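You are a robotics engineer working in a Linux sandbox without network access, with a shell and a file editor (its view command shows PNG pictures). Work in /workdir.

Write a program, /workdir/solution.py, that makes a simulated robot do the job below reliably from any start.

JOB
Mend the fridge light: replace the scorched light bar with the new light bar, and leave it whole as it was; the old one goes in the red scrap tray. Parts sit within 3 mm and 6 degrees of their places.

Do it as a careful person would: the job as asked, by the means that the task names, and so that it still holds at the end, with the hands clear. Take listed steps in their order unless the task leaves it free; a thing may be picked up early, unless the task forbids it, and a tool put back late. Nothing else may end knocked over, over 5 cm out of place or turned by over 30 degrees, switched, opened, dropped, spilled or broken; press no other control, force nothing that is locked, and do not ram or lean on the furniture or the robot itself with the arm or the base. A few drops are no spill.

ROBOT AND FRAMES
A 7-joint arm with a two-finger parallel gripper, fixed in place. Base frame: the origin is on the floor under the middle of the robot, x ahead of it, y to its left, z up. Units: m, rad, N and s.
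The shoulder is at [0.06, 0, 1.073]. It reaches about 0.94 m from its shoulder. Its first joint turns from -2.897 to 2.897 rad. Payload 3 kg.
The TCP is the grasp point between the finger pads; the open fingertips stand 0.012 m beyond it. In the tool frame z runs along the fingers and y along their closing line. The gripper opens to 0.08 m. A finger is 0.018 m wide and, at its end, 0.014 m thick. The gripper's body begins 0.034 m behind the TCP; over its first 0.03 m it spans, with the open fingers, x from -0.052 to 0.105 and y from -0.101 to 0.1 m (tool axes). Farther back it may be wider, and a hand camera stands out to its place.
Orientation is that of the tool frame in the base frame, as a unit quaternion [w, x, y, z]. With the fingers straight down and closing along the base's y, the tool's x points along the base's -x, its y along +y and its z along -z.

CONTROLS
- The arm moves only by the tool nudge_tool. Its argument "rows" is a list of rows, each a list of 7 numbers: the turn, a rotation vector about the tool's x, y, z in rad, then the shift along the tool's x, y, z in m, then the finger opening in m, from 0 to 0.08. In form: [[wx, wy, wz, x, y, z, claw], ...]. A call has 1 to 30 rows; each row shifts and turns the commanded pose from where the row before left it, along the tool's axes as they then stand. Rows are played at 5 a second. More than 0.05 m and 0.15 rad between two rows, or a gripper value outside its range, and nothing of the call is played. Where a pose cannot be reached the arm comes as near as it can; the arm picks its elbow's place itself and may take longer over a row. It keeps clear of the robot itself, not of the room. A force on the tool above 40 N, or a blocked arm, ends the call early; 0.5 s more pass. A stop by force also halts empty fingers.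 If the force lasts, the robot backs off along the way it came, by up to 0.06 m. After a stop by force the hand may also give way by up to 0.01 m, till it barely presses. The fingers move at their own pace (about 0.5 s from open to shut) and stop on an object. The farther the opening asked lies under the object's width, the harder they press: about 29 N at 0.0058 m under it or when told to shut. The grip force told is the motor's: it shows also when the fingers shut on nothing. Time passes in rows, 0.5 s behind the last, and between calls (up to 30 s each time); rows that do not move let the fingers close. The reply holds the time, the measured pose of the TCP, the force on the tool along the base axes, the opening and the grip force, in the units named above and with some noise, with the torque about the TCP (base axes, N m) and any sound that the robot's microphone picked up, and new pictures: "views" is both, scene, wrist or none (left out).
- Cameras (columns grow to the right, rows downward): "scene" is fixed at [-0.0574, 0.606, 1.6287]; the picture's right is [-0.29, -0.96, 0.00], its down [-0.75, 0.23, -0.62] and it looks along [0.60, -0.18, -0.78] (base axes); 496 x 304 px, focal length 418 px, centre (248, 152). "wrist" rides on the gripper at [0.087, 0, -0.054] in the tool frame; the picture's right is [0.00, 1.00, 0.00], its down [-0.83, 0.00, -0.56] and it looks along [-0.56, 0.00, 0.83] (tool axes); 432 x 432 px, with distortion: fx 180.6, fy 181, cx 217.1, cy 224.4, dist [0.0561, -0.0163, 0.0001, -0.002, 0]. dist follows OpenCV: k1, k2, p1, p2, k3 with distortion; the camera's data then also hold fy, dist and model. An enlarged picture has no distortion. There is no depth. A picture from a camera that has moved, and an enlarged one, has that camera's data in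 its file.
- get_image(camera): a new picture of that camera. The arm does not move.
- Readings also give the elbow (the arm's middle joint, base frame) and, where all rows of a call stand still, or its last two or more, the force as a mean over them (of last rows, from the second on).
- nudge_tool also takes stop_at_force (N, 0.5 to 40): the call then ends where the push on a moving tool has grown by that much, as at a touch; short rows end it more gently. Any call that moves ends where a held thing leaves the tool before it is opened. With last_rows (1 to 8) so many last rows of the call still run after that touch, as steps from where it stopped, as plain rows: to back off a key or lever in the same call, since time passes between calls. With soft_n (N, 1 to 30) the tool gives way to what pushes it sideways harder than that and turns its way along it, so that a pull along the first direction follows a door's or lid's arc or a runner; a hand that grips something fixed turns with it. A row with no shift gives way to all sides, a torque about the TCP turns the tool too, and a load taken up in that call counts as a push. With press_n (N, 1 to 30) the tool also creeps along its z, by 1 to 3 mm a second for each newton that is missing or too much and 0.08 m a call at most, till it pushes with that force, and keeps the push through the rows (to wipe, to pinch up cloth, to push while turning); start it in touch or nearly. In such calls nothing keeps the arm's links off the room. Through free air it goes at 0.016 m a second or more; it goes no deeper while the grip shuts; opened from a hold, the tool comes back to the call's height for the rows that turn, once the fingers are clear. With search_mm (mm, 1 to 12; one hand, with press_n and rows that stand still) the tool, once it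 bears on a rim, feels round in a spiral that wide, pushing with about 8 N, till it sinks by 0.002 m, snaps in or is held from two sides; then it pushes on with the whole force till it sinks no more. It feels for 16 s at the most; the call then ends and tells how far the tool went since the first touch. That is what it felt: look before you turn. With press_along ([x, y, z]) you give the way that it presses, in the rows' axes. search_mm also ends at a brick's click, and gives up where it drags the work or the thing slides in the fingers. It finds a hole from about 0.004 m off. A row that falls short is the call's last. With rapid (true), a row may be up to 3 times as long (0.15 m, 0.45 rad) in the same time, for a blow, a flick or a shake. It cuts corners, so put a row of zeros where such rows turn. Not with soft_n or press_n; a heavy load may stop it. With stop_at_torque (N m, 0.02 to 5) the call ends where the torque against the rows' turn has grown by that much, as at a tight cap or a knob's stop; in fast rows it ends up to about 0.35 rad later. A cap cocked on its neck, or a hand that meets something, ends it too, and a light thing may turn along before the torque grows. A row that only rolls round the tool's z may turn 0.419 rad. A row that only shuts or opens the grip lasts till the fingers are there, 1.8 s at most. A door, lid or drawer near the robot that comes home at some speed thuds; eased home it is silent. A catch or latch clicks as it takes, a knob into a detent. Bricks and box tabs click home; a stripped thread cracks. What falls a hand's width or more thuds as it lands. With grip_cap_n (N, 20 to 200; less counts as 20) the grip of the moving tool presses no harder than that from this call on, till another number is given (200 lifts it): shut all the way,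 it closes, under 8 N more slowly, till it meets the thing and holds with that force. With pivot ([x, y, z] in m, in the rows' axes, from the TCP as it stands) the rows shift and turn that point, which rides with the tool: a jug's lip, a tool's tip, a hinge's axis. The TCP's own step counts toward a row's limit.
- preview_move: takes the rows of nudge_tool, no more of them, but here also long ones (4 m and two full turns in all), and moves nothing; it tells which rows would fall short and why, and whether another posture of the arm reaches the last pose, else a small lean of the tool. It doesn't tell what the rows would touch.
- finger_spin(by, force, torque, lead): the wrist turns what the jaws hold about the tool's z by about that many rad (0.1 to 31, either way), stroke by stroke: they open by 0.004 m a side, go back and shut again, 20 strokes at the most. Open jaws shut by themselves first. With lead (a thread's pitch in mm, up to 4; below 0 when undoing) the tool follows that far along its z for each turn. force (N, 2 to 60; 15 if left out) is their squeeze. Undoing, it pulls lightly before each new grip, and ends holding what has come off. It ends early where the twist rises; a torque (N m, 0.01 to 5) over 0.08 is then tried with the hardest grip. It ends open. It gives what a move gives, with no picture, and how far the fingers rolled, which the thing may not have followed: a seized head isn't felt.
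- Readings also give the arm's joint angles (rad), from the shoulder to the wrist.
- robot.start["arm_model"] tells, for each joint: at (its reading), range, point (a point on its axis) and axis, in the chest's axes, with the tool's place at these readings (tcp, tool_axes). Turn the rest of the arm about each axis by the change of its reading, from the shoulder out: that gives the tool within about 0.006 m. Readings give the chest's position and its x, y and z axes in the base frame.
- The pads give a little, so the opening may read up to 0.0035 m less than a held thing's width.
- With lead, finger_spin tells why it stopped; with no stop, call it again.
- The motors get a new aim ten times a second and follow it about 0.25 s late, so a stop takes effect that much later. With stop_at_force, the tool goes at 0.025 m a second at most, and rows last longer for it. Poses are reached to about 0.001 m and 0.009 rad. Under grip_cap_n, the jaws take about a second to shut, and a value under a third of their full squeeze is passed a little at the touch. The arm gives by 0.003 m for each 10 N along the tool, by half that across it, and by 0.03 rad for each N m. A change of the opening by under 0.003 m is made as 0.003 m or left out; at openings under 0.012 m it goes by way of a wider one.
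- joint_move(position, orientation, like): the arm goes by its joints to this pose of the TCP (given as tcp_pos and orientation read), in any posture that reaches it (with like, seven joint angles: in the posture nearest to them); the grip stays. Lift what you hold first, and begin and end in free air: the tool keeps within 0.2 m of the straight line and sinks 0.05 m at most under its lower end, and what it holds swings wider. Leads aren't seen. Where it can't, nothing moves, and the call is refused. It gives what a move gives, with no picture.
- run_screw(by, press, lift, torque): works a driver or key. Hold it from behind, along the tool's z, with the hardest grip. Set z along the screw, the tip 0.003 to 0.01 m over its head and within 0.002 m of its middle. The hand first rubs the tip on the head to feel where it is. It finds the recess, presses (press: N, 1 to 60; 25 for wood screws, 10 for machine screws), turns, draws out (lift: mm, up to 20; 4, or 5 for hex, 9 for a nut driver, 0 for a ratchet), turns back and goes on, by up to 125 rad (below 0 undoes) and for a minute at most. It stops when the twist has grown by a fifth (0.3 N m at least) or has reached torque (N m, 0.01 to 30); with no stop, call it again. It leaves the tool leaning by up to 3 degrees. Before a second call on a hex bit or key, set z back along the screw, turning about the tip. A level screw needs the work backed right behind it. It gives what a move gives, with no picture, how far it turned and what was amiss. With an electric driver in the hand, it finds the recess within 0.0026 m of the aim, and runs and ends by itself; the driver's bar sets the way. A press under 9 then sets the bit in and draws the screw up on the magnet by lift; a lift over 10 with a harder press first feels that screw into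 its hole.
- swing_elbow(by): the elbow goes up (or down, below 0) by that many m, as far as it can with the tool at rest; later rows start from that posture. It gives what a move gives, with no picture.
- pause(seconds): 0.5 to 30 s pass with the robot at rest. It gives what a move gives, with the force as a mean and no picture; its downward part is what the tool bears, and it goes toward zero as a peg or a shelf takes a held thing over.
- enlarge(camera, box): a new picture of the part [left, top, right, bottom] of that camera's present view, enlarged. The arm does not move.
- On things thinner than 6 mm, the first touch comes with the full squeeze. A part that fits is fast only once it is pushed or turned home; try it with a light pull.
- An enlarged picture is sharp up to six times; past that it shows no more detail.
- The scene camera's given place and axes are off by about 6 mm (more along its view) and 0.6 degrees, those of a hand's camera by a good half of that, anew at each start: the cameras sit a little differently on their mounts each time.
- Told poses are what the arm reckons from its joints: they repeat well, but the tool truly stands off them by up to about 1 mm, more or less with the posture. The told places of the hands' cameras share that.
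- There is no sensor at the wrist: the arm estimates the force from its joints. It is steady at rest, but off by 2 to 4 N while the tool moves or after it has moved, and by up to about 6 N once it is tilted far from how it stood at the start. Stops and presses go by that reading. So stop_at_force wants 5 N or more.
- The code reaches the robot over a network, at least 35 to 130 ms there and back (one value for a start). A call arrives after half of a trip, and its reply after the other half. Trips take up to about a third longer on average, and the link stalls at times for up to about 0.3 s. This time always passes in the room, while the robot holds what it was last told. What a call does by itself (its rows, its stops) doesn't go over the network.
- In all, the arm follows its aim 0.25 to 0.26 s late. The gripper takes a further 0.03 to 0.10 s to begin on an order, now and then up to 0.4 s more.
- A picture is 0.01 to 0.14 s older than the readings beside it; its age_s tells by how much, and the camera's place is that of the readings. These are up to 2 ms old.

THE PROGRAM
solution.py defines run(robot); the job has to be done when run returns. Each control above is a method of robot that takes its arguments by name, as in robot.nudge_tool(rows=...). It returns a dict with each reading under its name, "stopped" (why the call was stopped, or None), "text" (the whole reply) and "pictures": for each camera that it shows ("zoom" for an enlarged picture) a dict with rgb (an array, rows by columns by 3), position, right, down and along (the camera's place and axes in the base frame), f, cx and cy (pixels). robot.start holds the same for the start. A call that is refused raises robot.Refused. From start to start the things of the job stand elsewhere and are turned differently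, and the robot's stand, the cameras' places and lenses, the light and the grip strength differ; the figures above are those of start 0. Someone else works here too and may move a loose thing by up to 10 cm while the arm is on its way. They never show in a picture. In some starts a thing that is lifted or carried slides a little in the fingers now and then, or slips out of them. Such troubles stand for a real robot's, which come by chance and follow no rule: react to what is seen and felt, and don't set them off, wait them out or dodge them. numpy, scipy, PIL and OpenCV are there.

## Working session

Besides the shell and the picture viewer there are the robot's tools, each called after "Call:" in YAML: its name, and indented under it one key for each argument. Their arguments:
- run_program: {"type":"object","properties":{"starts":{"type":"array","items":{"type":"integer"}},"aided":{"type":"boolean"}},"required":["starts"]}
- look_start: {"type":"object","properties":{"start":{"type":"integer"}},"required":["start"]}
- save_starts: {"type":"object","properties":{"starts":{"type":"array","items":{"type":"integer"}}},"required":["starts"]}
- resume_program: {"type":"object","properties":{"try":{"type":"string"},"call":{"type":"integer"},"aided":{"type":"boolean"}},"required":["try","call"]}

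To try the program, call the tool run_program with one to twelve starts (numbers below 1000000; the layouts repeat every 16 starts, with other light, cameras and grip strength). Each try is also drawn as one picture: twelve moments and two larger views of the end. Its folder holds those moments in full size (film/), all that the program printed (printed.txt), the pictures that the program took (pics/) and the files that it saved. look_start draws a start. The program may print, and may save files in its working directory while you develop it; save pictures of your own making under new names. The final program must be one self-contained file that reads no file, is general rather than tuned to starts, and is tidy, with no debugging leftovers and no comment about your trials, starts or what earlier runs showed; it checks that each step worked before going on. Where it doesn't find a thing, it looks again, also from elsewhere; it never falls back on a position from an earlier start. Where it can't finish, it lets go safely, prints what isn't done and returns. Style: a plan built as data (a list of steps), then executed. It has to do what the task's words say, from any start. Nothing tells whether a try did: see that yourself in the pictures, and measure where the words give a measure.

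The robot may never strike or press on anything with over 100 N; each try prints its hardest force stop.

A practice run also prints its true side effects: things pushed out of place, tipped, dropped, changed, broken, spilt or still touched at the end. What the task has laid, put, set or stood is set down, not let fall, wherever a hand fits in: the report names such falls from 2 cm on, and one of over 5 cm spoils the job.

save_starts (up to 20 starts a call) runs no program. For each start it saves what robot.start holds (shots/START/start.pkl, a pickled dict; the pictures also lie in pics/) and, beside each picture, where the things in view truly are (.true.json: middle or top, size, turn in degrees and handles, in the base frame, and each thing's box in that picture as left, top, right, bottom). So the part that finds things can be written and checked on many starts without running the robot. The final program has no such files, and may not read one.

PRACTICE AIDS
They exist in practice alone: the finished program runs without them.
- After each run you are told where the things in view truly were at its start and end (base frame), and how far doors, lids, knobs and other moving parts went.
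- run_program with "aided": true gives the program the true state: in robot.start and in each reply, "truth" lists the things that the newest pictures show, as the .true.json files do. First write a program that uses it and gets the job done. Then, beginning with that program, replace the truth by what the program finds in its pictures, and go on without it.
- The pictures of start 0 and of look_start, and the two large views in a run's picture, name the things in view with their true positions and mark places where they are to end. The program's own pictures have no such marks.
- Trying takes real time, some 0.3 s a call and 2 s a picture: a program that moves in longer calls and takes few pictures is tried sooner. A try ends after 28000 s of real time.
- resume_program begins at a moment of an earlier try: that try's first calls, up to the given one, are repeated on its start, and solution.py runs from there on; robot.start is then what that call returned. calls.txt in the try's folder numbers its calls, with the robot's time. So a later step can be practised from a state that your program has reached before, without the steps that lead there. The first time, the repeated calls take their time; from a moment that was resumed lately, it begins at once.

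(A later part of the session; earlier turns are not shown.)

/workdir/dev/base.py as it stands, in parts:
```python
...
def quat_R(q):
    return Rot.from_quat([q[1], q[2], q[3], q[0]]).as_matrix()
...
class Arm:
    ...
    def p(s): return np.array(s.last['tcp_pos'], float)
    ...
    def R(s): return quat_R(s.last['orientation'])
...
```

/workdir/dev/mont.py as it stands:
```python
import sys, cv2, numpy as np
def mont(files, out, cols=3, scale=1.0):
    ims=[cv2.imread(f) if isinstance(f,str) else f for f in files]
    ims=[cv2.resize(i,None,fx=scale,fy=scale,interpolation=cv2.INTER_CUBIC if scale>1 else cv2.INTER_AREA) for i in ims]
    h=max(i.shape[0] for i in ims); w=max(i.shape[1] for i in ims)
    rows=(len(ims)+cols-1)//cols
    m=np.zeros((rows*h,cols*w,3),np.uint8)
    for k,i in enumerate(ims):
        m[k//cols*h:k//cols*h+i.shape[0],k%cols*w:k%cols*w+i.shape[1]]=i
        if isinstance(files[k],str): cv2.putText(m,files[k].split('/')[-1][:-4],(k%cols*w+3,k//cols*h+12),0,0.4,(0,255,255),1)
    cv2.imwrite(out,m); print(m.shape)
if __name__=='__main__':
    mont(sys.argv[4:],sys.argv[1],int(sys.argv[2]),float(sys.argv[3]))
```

View /workdir/pics/m1.png

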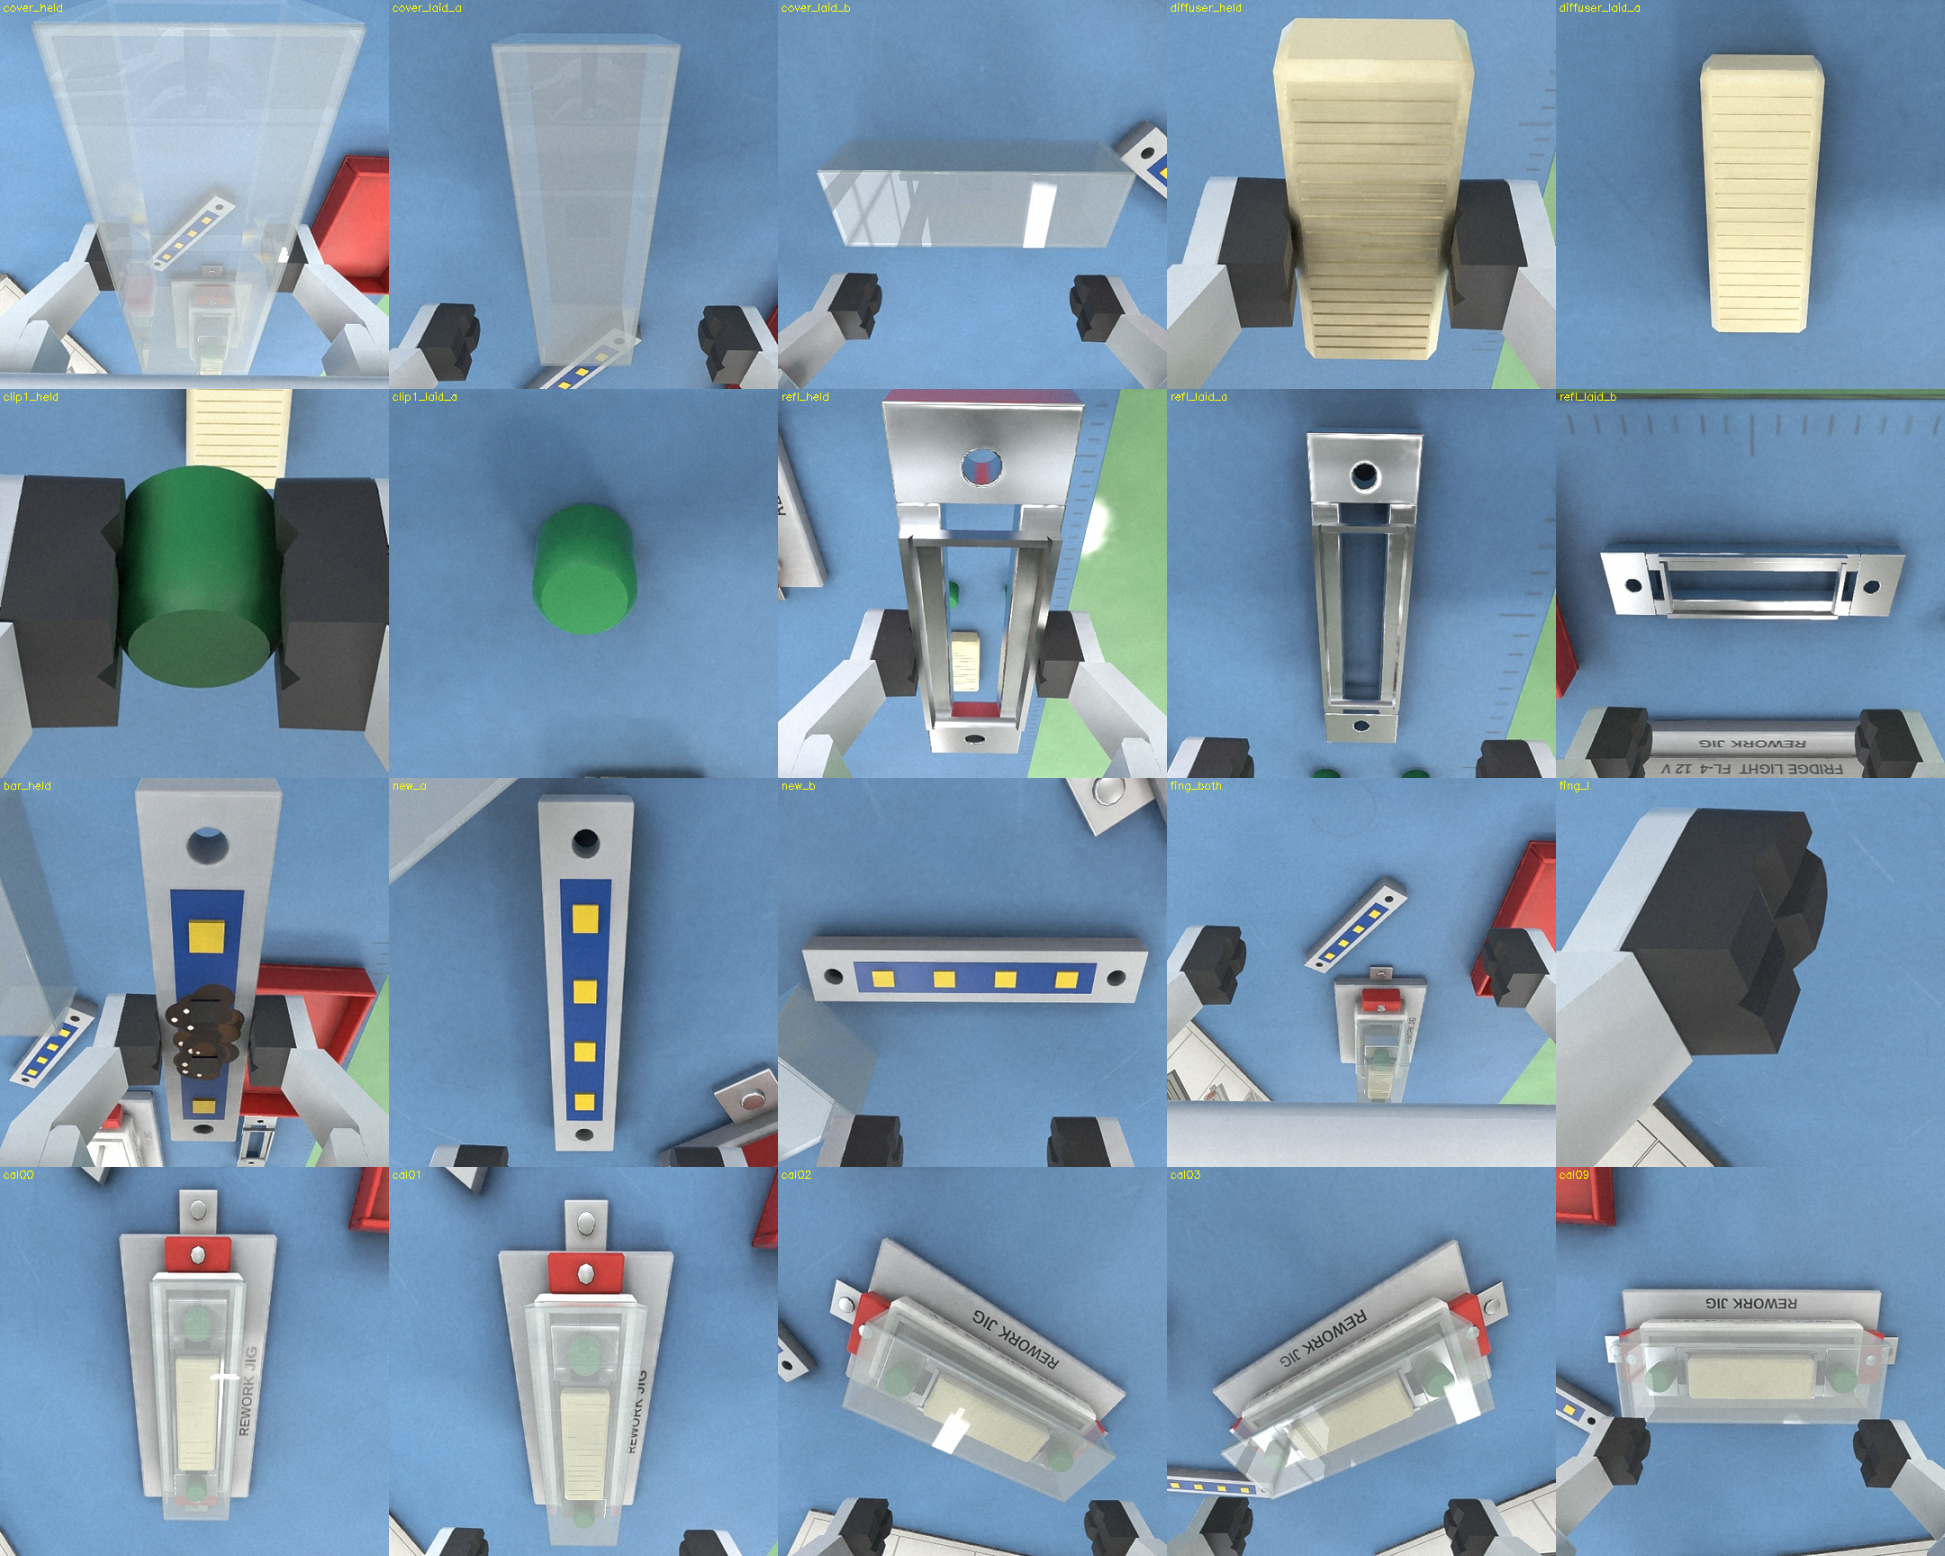

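```bash
cd /workdir; python3 - <<'EOF'
import pickle,numpy as np,sys
sys.path.insert(0,'dev')
from base import *
np.set_printoptions(precision=4,suppress=True)
for i in (0,1,2,5,8,12):
    s=pickle.load(open(f'shots/{i}/start.pkl','rb')); w=s['pictures']['wrist']; R=quat_R(s['orientation'])
    R2=np.array(s['arm_model']['tool_axes']).T
    print(i,R2.T@(w['position']-np.array(s['tcp_pos'])),R2.T@w['right'],R2.T@w['along'],w['f'],w['fy'],w['cx'],w['cy'],w['dist'])
import glob
A=[]
for f in sorted(glob.glob('runs/005_start5/*.pkl')):
    d=pickle.load(open(f,'rb')); w=d['pic']; R=d['R']
    A.append(np.r_[R.T@(w['position']-d['p']),R.T@w['right'],R.T@w['along']])
    if 'fing' in f: print(f,w['f'],w['cx'],w['cy'],w['rgb'].shape)
A=np.array(A); np.set_printoptions(precision=5); print(np.median(A,0),A.std(0))
ims=[pickle.load(open(f'shots/{i}/start.pkl','rb'))['pictures']['wrist']['rgb'][:,:,::-1] for i in range(16)]
from mont import mont
mont(ims,'pics/m1.png',6,0.7)
EOF
```

```text
0 [ 0.0862  0.0001 -0.0533] [0.0006 1.     0.0002] [-0.5616  0.0001  0.8275] 180.6 181.0 217.1 224.4 [ 0.0561 -0.0163  0.0001 -0.002   0.    ]
1 [ 0.0863 -0.0003 -0.0535] [0.0009 1.     0.0001] [-0.5633  0.0004  0.8262] 180.6 181.0 217.1 224.4 [ 0.0561 -0.0163  0.0001 -0.002   0.    ]
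2 [ 0.0864 -0.0003 -0.0533] [0.0008 1.     0.0005] [-0.5623 -0.0001  0.827 ] 180.6 181.0 217.1 224.4 [ 0.0561 -0.0163  0.0001 -0.002   0.    ]
5 [ 0.0868 -0.0002 -0.0533] [-0.0019  1.      0.    ] [-0.5622 -0.0012  0.827 ] 180.6 181.0 217.1 224.4 [ 0.0561 -0.0163  0.0001 -0.002   0.    ]
8 [ 0.0869 -0.0002 -0.0533] [ 0.0004  1.     -0.0006] [-0.5627  0.0007  0.8267] 180.6 181.0 217.1 224.4 [ 0.0561 -0.0163  0.0001 -0.002   0.    ]
12 [ 0.0868  0.     -0.0534] [ 0.0016  1.     -0.0006] [-0.5632  0.0014  0.8263] 180.6 181.0 217.1 224.4 [ 0.0561 -0.0163  0.0001 -0.002   0.    ]
runs/005_start5/fing_20.pkl 701.0 219.7 -92.9 (432, 432, 3)
runs/005_start5/fing_all.pkl 185.8 214.8 225.3 (432, 432, 3)
runs/005_start5/fing_both.pkl 343.5 217.2 68.6 (432, 432, 3)
runs/005_start5/fing_full.pkl 180.6 217.1 224.4 (432, 432, 3)
runs/005_start5/fing_l.pkl 1067.5 702.1 -261.9 (432, 432, 3)
runs/005_start5/fing_r.pkl 1061.6 -276.2 -260.7 (432, 432, 3)
[ 0.08668  0.00023 -0.05327 -0.00226  1.      -0.00035 -0.56222 -0.00096
  0.827  ] [0.00032 0.0003  0.00023 0.00129 0.00002 0.00096 0.00074 0.0012  0.0005 ]
(906, 1812, 3)
```

View /workdir/pics/m1.png

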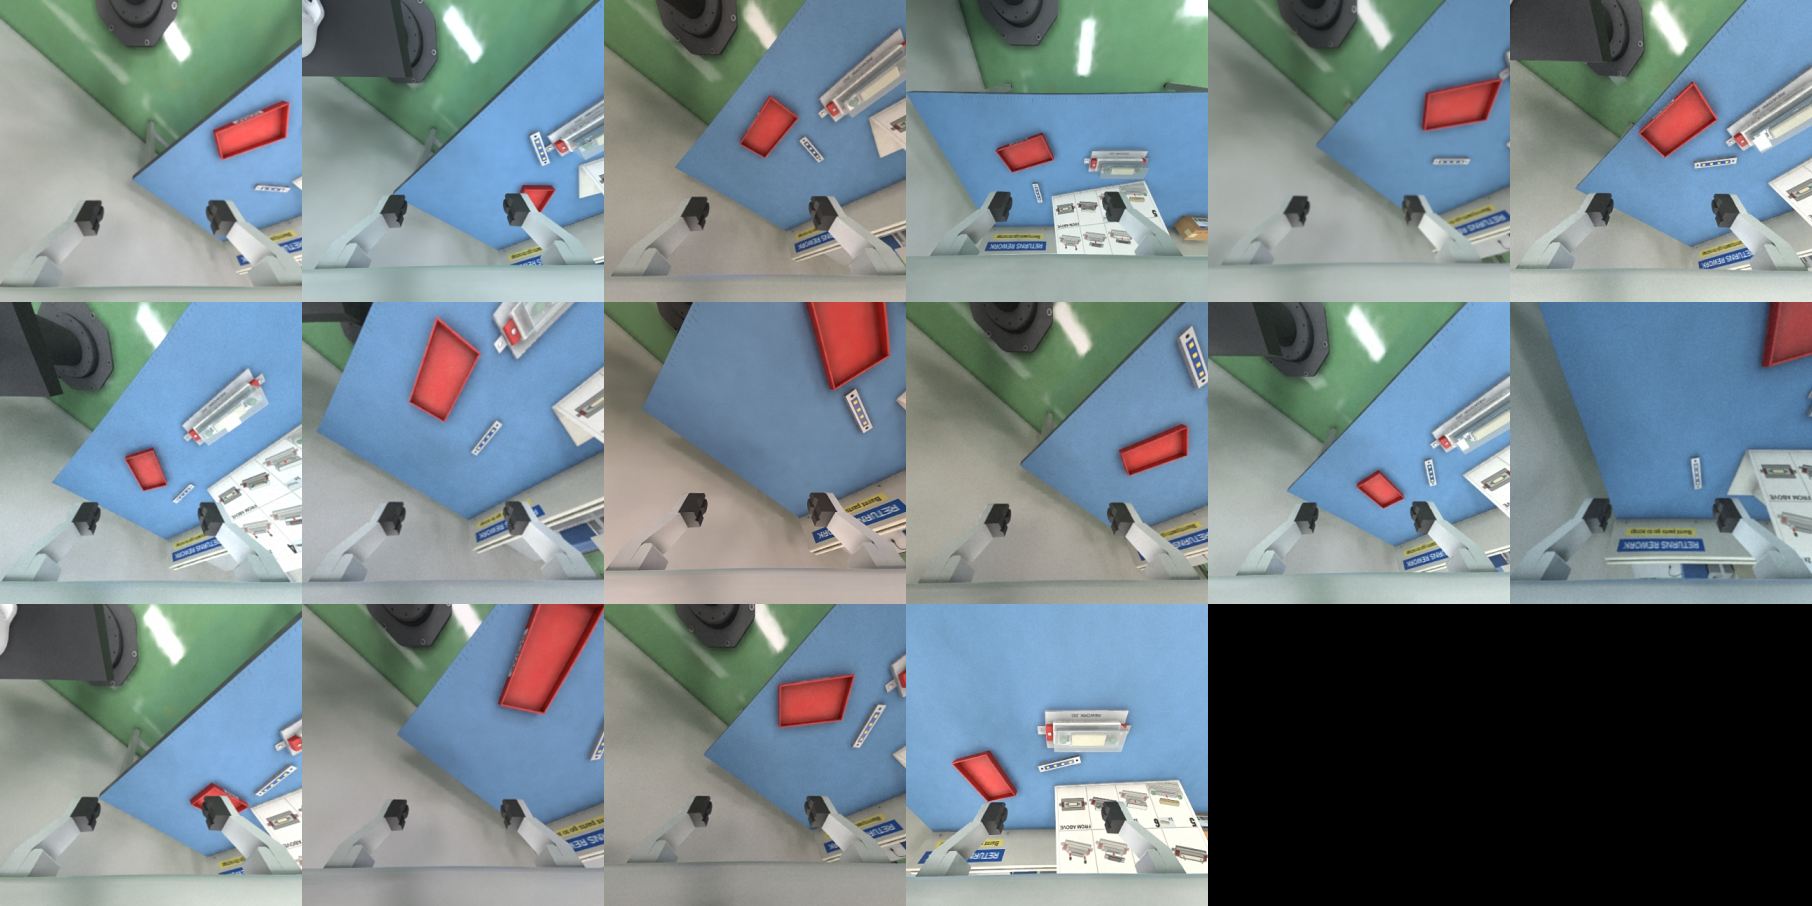

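```bash
cd /workdir; python3 - <<'EOF'
import pickle,numpy as np,sys,glob
sys.path.insert(0,'dev')
from base import *
np.set_printoptions(precision=2,suppress=True)
M=np.array([[0,1,0],[-0.827,0,-0.5622],[-0.5622,0,0.827]]).T
for f in sorted(glob.glob('runs/005_start5/cal*.pkl'))+sorted(glob.glob('runs/005_start5/fing*.pkl'))+sorted(glob.glob('runs/005_start5/s1*.pkl')):
    d=pickle.load(open(f,'rb')); w=d['pic']; R=d['R']
    C=np.array([w['right'],w['down'],w['along']]).T
    dp=w['position']-d['p']-R@[0.0867,0,-0.0533]
    print(f[16:],dp*1000,Rot.from_matrix(C@(R@M).T).as_rotvec()*1000, w['age_s'])
EOF
```

```text
cal00.pkl [-0.28  0.04 -0.  ] [-0.73  1.23 -1.37] 0.028
cal01.pkl [-0.38 -0.16 -0.1 ] [-0.81  0.84 -1.59] 0.039
cal02.pkl [-0.14  0.23 -0.46] [ 0.1   0.72 -2.97] 0.046
cal03.pkl [-0.17 -0.19  0.21] [ 2.35 -0.4  -0.42] 0.022
cal04.pkl [-0.62  0.07  0.1 ] [-0.25  0.44 -1.29] 0.025
cal05.pkl [-0.02 -0.48 -0.42] [-2.11  0.43 -2.58] 0.021
cal06.pkl [-0.08  0.02  0.08] [-1.49  1.18 -1.87] 0.023
cal07.pkl [-0.17 -0.38  0.12] [-0.49  0.09 -2.77] 0.033
cal08.pkl [-0.33 -0.43 -0.61] [-0.85  1.54 -1.7 ] 0.044
cal09.pkl [ 0.1  -0.02 -0.16] [0.24 1.74 0.24] 0.037
cal10.pkl [-1.14 -0.24 -0.21] [-0.17 -0.27 -1.81] 0.046
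cal11.pkl [-0.37 -0.18 -0.19] [ 0.64  1.05 -2.84] 0.032
cal12.pkl [-0.18 -0.51 -0.14] [ 0.1  -0.53 -4.09] 0.047
fing_20.pkl [-0.42 -0.16  0.13] [-0.45  0.31 -1.76] 0.039
fing_all.pkl [-0.43 -0.83  0.09] [-0.88 -0.8  -3.8 ] 0.033
fing_both.pkl [-0.53 -0.53  0.09] [-1.03 -1.01 -3.75] 0.047
fing_full.pkl [-0.43 -0.63 -0.01] [-0.71 -0.42 -3.3 ] 0.02
fing_l.pkl [-0.73 -0.43  0.09] [-1.17 -1.18 -3.65] 0.026
fing_r.pkl [-0.73 -0.43  0.09] [-1.21 -1.38 -3.76] 0.039
s1_a.pkl [-0.62  0.57 -0.08] [ 0.7   1.96 -1.  ] 0.046
s1_b.pkl [ 0.04 -0.07  0.17] [ 1.12 -0.19 -1.12] 0.039
s1_c.pkl [ 0.14 -0.07  0.17] [ 1.07 -0.25 -0.39] 0.052
```

```bash
cd /workdir; cat > dev/vis0.py <<'EOF'
import numpy as np, cv2, pickle
from scipy.spatial import ConvexHull
from scipy.spatial.transform import Rotation as Rot

def pose(p=(0, 0, 0), turn=(0, 0, 0)):
    T = np.eye(4)
    T[:3, :3] = Rot.from_rotvec(turn).as_matrix()
    T[:3, 3] = p
    return T
def frame(p, R):
    T = np.eye(4); T[:3, :3] = R; T[:3, 3] = p
    return T
inv = np.linalg.inv
def moved(T, pts): return np.asarray(pts) @ T[:3, :3].T + T[:3, 3]

class View:
    def __init__(self, pic):
        rgb = pic['rgb']
        self.f, self.centre = pic['f'], np.array([pic['cx'], pic['cy']]) - 0.5
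        self.rgb = rgb.astype(np.float32)
        self.size = np.array(rgb.shape[1::-1])
        self.told = frame(pic['position'], Rot.from_matrix(np.array([pic['right'], pic['down'], pic['along']]).T).as_matrix())
        self.soft = cv2.GaussianBlur(self.rgb, (0, 0), 0.8)
    def pixels(self, pts):
        return self.f * pts[..., :2] / np.maximum(pts[..., 2:], 1e-3) + self.centre

def ring(r, z, n=24, at=(0, 0)):
    a = np.arange(n) * 2 * np.pi / n
    return np.c_[at[0] + r * np.cos(a), at[1] + r * np.sin(a), np.full(n, z)]
def rect(lx, ly, z, at=(0, 0), cut=0):
    if cut:
        c = [(lx/2, ly/2-cut), (lx/2-cut, ly/2)]
        xy = [c[0], c[1], (-c[1][0], c[1][1]), (-c[0][0], c[0][1])]
        xy += [(-x, -y) for x, y in xy]
    else:
        xy = [(lx/2, ly/2), (-lx/2, ly/2), (-lx/2, -ly/2), (lx/2, -ly/2)]
    return np.array([(at[0]+x, at[1]+y, z) for x, y in xy])
def block(lx, ly, z0, z1, at=(0, 0), bevel=0):
    if not bevel:
        return np.r_[rect(lx, ly, z0, at), rect(lx, ly, z1, at)]
    b = bevel
    return np.r_[rect(lx-2*b, ly-2*b, z0, at), rect(lx, ly, z0+b, at, b), rect(lx, ly, z1-b, at, b), rect(lx-2*b, ly-2*b, z1, at)]

class Shape:
    def __init__(self, solids, marks=()):
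        pieces = list(solids) + list(marks)
        self.verts = np.vstack([p[0] for p in pieces])
        ends = np.cumsum([len(p[0]) for p in pieces])
        spans = [(np.arange(e - len(p[0]), e), p[1]) for p, e in zip(pieces, ends)]
        self.solids, self.marks = spans[:len(solids)], spans[len(solids):]

def crossing(planes, pts, grow):
    along, gap = pts @ planes[:, :3].T, -planes[:, 3] + grow
    t = gap / np.where(np.abs(along) < 1e-12, 1e-12, along)
    near = np.where(along < 0, t, 0).max(1)
    far = np.where(along >= 0, t, np.inf).min(1)
    return near, near < far

def samples(view, shape, V, screens=()):
    px = view.pixels(V)
    hulls = [ConvexHull(V[ix]).equations for ix, _ in shape.solids]
    loops = [(ix[ConvexHull(px[ix]).vertices], tint, k) for k, (ix, tint) in enumerate(shape.solids) if tint is not None]
    for ix, tint in shape.marks:
        x, y = px[ix].T
        if x @ np.roll(y, -1) - y @ np.roll(x, -1) < 0:
            loops.append((ix[::-1], tint, -1))
    out = []
    for ix, tint, k in loops:
        i, j = ix, np.roll(ix, -1)
        length = np.linalg.norm(px[j] - px[i], axis=1)
        n = np.clip(length // 6, length > 1.5, 80).astype(int)
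        if not n.sum(): continue
        t = np.concatenate([(np.arange(m) + 0.5) / m for m in n if m])
        i, j = np.repeat(i, n), np.repeat(j, n)
        t = t * V[i, 2] / (t * V[i, 2] + (1 - t) * V[j, 2])
        P = V[i] + t[:, None] * (V[j] - V[i])
        d = px[j] - px[i]
        normal = np.c_[d[:, 1], -d[:, 0]] / np.linalg.norm(d, axis=1)[:, None]
        q = view.pixels(P)
        keep = ((q > 3) & (q < view.size - 4)).all(1)
        for m, planes in enumerate(hulls):
            if m == k: continue
            if k >= 0 and shape.solids[m][1] == tint:
                keep &= ~crossing(planes, P, 0.0007)[1]
            else:
                near, hit = crossing(planes, P, -0.0003)
                keep &= ~(hit & (near < 1))
        for planes in screens:
            near, hit = crossing(planes, P, 0.001)
            keep &= ~(hit & (near < 1))
        out.append(np.c_[i, j, t, normal, np.tile(tint, (len(t), 1))][keep])
    S = np.vstack(out)
    return S[:, 0].astype(int), S[:, 1].astype(int), S[:, 2:3], S[:, 3:5], S[:, 5:]

def edges(view, q, normal, tint, reach):
    s = np.arange(-np.ceil(reach) - 2, np.ceil(reach) + 2.1, 0.5)
    side = normal[:, ::-1] * [-1, 1]
    prof = 0
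    for k in (-2, 0, 2):
        at = (q + k * side)[:, None] + s[:, None] * normal[:, None]
        at = at.astype(np.float32)
        prof = prof + cv2.remap(view.soft, at[..., 0], at[..., 1], cv2.INTER_LINEAR, borderMode=cv2.BORDER_REPLICATE) / 3
    step = prof[:, :-4] - prof[:, 4:]
    s = s[2:-2]
    gain = np.where(tint.any(1)[:, None], np.einsum('nsc,nc->ns', step, tint), np.linalg.norm(step, axis=2) / 2)
    peak = (gain[:, 1:-1] >= gain[:, :-2]) & (gain[:, 1:-1] > gain[:, 2:])
    score = np.where(peak, gain[:, 1:-1], 0) * np.exp(-0.7 * (s[1:-1] / reach) ** 2)
    k = score.argmax(1) + 1
    rows = np.arange(len(k))
    a, b, c = gain[rows, k - 1], gain[rows, k], gain[rows, k + 1]
    off = s[k] + 0.25 * (a - c) / np.minimum(a - 2 * b + c, -1e-6)
    return off, np.where(score.max(1) > 0, b, 0)

def fit(jobs, x0, sigma, reaches, weak=8):
    """jobs: (view, shape, place(x) -> camera-frame vertices, screens)"""
    x0, sigma = np.array(x0, float), np.array(sigma, float)
    x = x0.copy()
    for reach in reaches:
        J, r, good, unit, info = [], [], [], [], []
        for view, shape, place, screens in jobs:
            V = place(x)
            i, j, t, normal, tint = samples(view, shape, V, screens)
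            if not len(i): continue
            at = lambda W: view.pixels(W[i] + t * (W[j] - W[i]))
            q = at(V)
            px = max(2.0, reach * view.f / np.median(V[i, 2]))
            off, strength = edges(view, q, normal, tint, px)
            J.append(np.array([((at(place(x + e * 1e-6)) - q) * normal).sum(1) / 1e-6 for e in np.eye(len(x))]).T)
            r.append(off); good.append(strength > weak); unit.append(np.full(len(off), px))
            info.append((view, q, normal, off, strength > weak))
        J, r, good, unit = np.vstack(J), np.concatenate(r), np.concatenate(good), np.concatenate(unit)
        dx = np.zeros(len(x))
        for soft in (0.6, 0.4, 0.25, 0.25):
            w = good / (1 + ((r - J @ dx) / (soft * unit)) ** 2) ** 2 / np.maximum(1, unit / 3) ** 2
            H = J.T @ (J * w[:, None]) + np.diag(sigma ** -2.0)
            dx = np.linalg.solve(H, J.T @ (w * r) + (x0 - x) / sigma ** 2)
        x += dx
    res = r - J @ dx
    inl = good & (np.abs(res) < 1.2)
    return x, inl.mean(), np.sqrt(np.mean(res[inl] ** 2)), np.sqrt(np.diag(inv(H))), info

def draw(info, scale=2):
    out = []
    for view, q, normal, off, good in info:
        im = cv2.resize(np.clip(view.rgb,0,255).astype(np.uint8)[:, :, ::-1], None, fx=scale, fy=scale, interpolation=cv2.INTER_CUBIC)
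        for a, n, o, g in zip(q, normal, off, good):
            cv2.circle(im, tuple((((a + 0.5) * scale - 0.5) * 16).astype(int)), 16, (0, 255, 0) if g and abs(o) < 1.2 else (0, 0, 255) if g else (255, 0, 255), -1, cv2.LINE_AA, 4)
        out.append(im)
    return out
PALE, RED, GREEN, BLUE, DARK, ANY = (1, 0, -1), (1, -1, 0), (-0.5, 1, -0.5), (-1, 0, 1), (-1/3, -1/3, -1/3), (0, 0, 0)
M0 = frame([0.0867, 0, -0.0533], Rot.from_matrix(np.array([[0,1,0],[-0.827,0,-0.5622],[-0.5622,0,0.827]]).T).as_matrix())
EOF
cat > dev/cal1.py <<'EOF'
import sys; sys.path.insert(0,'/workdir/dev')
from vis0 import *; from mont import mont
np.set_printoptions(precision=2,suppress=True,linewidth=200)
D='/workdir/runs/005_start5/'
views=[View(pickle.load(open(D+'cal%02d.pkl'%k,'rb'))['pic']) for k in range(13)]
names='plateL plateW plateH tabEnd tabW tabH clampU clampL clampW clampH bev'.split()
g0=np.array([0.2,0.09,0.008,0.125,0.024,0.002,0.092,0.018,0.036,0.028,0.0015])
def jig(g):
    pl,pw,ph,te,tw,th,cu,cl,cw,ch,b=g
    S=[(block(pl,pw,0,ph),PALE),(block(2*te,tw,0,th),PALE),(block(0.166,0.06,0.008,0.034),None),(block(0.154,0.05,0.034,0.076),PALE)]
    S+=[(block(cl,cw,ph,ch,(s*cu,0),b),RED) for s in (-1,1)]
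    return Shape(S)
J0=pose([0.272,0.626,0.74],[0,0,-np.pi/4])
def job(v):
    return (v,jig(g0),lambda x: moved(inv(v.told@pose(x[:3],x[3:6]))@J0@pose(x[6:9],[0,0,x[9]]),jig(g0+x[10:]).verts),())
x,sup,rms,sd,info=fit([job(v) for v in views],np.zeros(21),[0.003]*3+[0.006]*3+[0.003]*3+[0.01]+[0.005]*11,[0.008,0.006,0.004,0.003,0.002,0.001,0.001,0.0007])
print(x[:10]*1000,sup,rms,sd*1000); print(dict(zip(names,np.round((g0+x[10:])*1000,2).tolist())))
mont([draw(info)[k] for k in (1,3,4,9,10,12)],'/workdir/pics/m1.png',3,0.75)
EOF
time python3 dev/cal1.py
```

```text
[ -0.38   0.56   1.68 -11.08  -3.11  -9.08  -0.2   -0.25  -0.84   0.28] 0.9242152466367713 0.3975132968021077 [0.11 0.15 0.14 0.54 0.52 0.63 0.03 0.03 0.17 0.74 0.18 0.11 0.17 0.12 0.17 0.27 2.24 4.47 0.19 0.28 0.2 ]
{'plateL': 199.26, 'plateW': 99.42, 'plateH': 11.22, 'tabEnd': 121.7, 'tabW': 23.8, 'tabH': 4.1, 'clampU': 89.55, 'clampL': 16.77, 'clampW': 39.95, 'clampH': 28.31, 'bev': 1.58}
(1296, 1944, 3)
real	0m2.369s
user	0m2.240s
sys	0m0.212s
```

View /workdir/pics/m1.png

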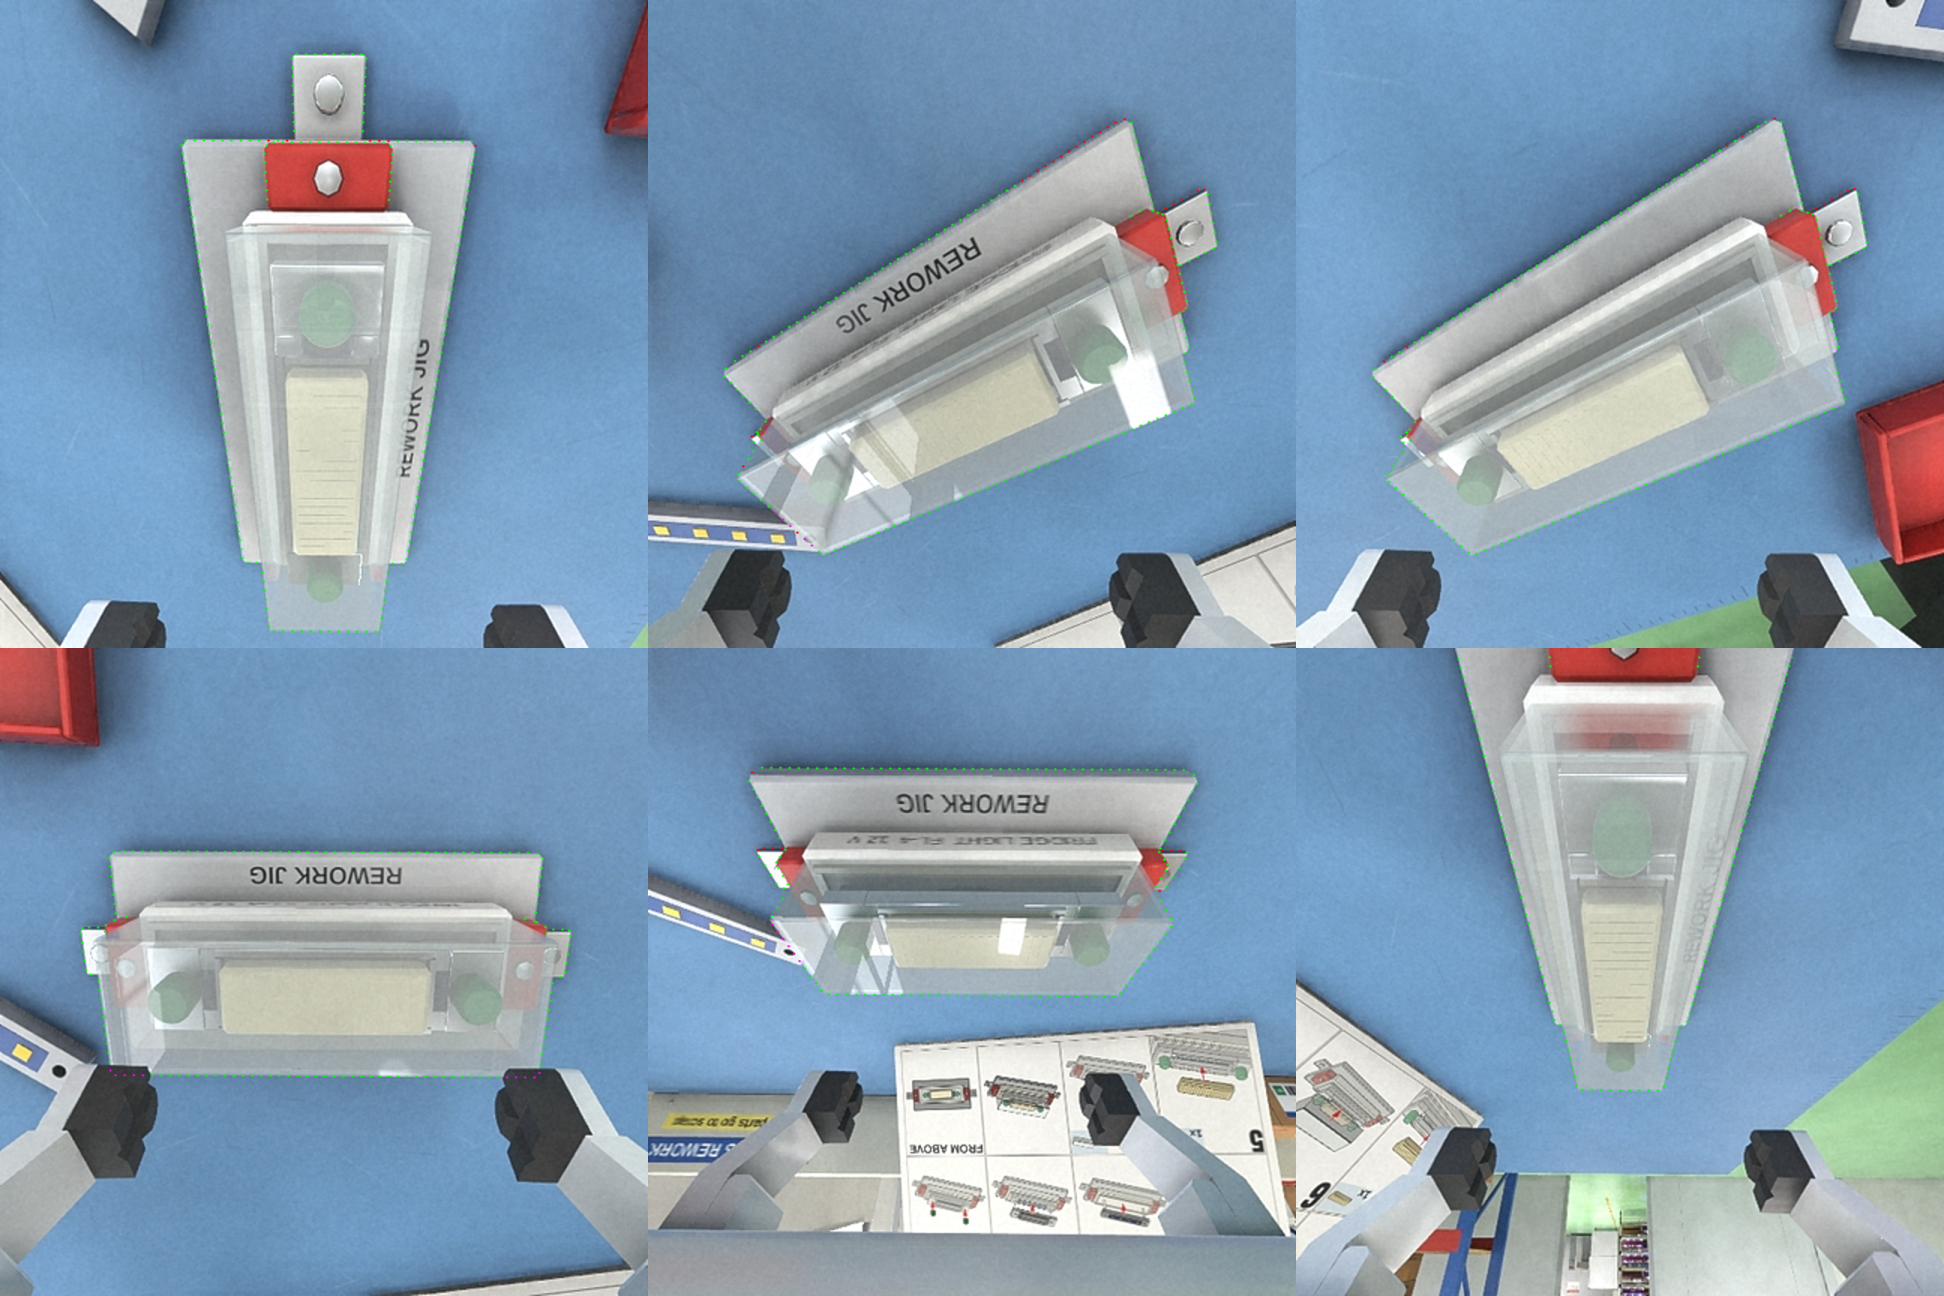

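```bash
cd /workdir; cat > dev/cal2.py <<'EOF'
import sys; sys.path.insert(0,'/workdir/dev')
from vis0 import *; from mont import mont
np.set_printoptions(precision=2,suppress=True,linewidth=200)
D='/workdir/runs/005_start5/'
L=lambda n: View(pickle.load(open(D+n+'.pkl','rb'))['pic'])
views=[L('cal%02d'%k) for k in range(13)]
names='plateL plateW plateH pb tabEnd tabW tabH clampEnd clampW clampH bev'.split()
g0=np.array([0.2,0.1,0.012,0.001,0.122,0.024,0.004,0.098,0.04,0.028,0.0015])
def jig(g,cover=True):
    pl,pw,ph,pb,te,tw,th,ce,cw,ch,b=g
    S=[(block(pl,pw,0,ph,bevel=pb),PALE),(block(2*te,tw,0,th),PALE),(block(0.164,0.06,0.012,0.034),None)]
    S+=[(block(0.154,0.05,0.034,0.076),PALE)] if cover else [(block(0.136,0.034,0.034,0.072),None)]
    S+=[(block(ce-0.08,cw,ph,ch,(s*(ce+0.08)/2,0),b),RED) for s in (-1,1)]
    return Shape(S)
J0=pose([0.272,0.626,0.74],[0,0,-np.pi/4])
def job(v,c=True):
    return (v,jig(g0,c),lambda x: moved(inv(v.told@pose(x[:3],x[3:6]))@J0@pose(x[6:9],[0,0,x[9]]),jig(g0+x[10:],c).verts),())
jobs=[job(v) for v in views]+[job(L('s%d_%s'%(k,c)),False) for k in (1,3,5) for c in 'abc']
x,sup,rms,sd,info=fit(jobs,np.zeros(21),[0.003]*3+[0.006]*3+[0.003]*3+[0.01]+[0.001]*11,[0.004,0.003,0.002,0.001,0.001,0.0007])
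print(x[:10]*1000,sup,rms,sd*1000); print(dict(zip(names,np.round((g0+x[10:])*1000,2).tolist())))
C=pose(x[:3],x[3:6]); J=J0@pose(x[6:9],[0,0,x[9]])
pickle.dump((C,J),open('/workdir/dev/cal5.pk','wb'))
g=g0+x[10:]
for jb in jobs:
    v,sh=jb[0],jb[1]; V=jig(g,len(sh.solids) and jb in jobs[:13]).verts if False else jb[2](x)
    Vj=moved(inv(J)@v.told@C,V)
    y,sup,rms,sd,_=fit([(v,sh,lambda y: moved(inv(v.told@C)@J@pose(y[:3],[0,0,y[3]]),Vj),())],np.zeros(4),[0.003]*3+[0.01],[0.002,0.001,0.0007])
    print(y*1000,round(sup,2),round(rms,2))
def rectify(v,T,z,xr,yr,res=0.0001):
    X,Y=np.meshgrid(np.arange(*xr,res),np.arange(yr[1],yr[0],-res))
    q=v.pixels(moved(inv(v.told@C)@T,np.dstack([X,Y,np.full_like(X,z)]))).astype('f4')
    im=np.clip(cv2.remap(v.rgb,q[...,0],q[...,1],cv2.INTER_CUBIC),0,255).astype('u1')[:,:,::-1].copy()
    for g in np.arange(np.ceil(xr[0]*200)/200,xr[1],0.005):
        c=int(round((g-xr[0])/res)); cv2.line(im,(c,0),(c,10),(0,0,255)); cv2.putText(im,'%d'%round(g*1000),(c-8,22),0,0.35,(0,0,255))
        for h in np.arange(np.ceil(yr[0]*200)/200,yr[1],0.005): cv2.circle(im,(c,int(round((yr[1]-h)/res))),1,(0,0,255),-1)
    for h in np.arange(np.ceil(yr[0]*200)/200,yr[1],0.005): cv2.putText(im,'%d'%round(h*1000),(0,int((yr[1]-h)/res)+4),0,0.35,(0,0,255))
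    return im
mont([rectify(L(n),J,z,(0.028,0.09),(-0.033,0.033)) for n,z in (('s5_a',0.037),('s5_c',0.037),('s3_a',0.056),('s3_c',0.056),('s3_a',0.059),('s3_c',0.059))],'/workdir/pics/m1.png',3,1)
EOF
time python3 dev/cal2.py
```

```text
[ -0.34   0.5    1.6  -11.31  -3.23  -9.38  -0.21  -0.17  -0.8    0.13] 0.9200617283950617 0.4074926301951072 [0.1  0.15 0.17 0.5  0.49 0.58 0.03 0.02 0.2  0.67 0.18 0.1  0.16 0.14 0.11 0.14 0.16 0.1  0.15 0.16 0.15]
{'plateL': 199.94, 'plateW': 99.87, 'plateH': 12.56, 'pb': 2.16, 'tabEnd': 121.77, 'tabW': 23.81, 'tabH': 3.9, 'clampEnd': 97.98, 'clampW': 39.98, 'clampH': 28.25, 'bev': 1.49}
[0.09 0.01 0.37 0.04] 0.98 0.22
[-0.04 -0.04  0.12 -0.09] 0.96 0.2
[ 0.05  0.36 -0.62 -1.7 ] 0.95 0.38
[-0.27  0.38 -0.5   0.24] 0.92 0.4
[-0.04 -0.15 -0.1   0.55] 0.96 0.37
[ 0.1  -0.18 -0.01  0.27] 0.94 0.35
[-0.03  0.12  0.21 -0.85] 0.96 0.36
[ 0.25 -0.07  0.26  0.75] 0.87 0.3
[ 0.47 -0.28 -0.22  0.65] 1.0 0.16
[-0.02  0.08 -0.33 -0.75] 0.94 0.24
[-0.1  -0.49 -0.32  0.76] 0.91 0.22
[ 0.13 -0.18  0.04  0.07] 1.0 0.21
[-0.02  0.06  0.16 -0.13] 1.0 0.17
[-0.63  0.18  0.21  0.94] 1.0 0.22
[ 0.08  0.13  0.05 -0.26] 0.88 0.32
[ 0.01  0.32  0.42 -3.78] 0.92 0.21
[ 0.27  0.23  0.13 -0.49] 1.0 0.24
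[-0.1   0.04 -0.03 -1.11] 0.8 0.32
[-0.48  0.03  0.63 -4.01] 0.92 0.21
[ 0.03 -0.04  0.21  0.22] 1.0 0.21
[-0.11 -0.06 -0.19 -0.03] 0.85 0.35
[-0.26 -0.05  0.36 -3.13] 0.92 0.2
(1320, 1860, 3)
real	0m2.481s
user	0m3.050s
sys	0m0.220s
```

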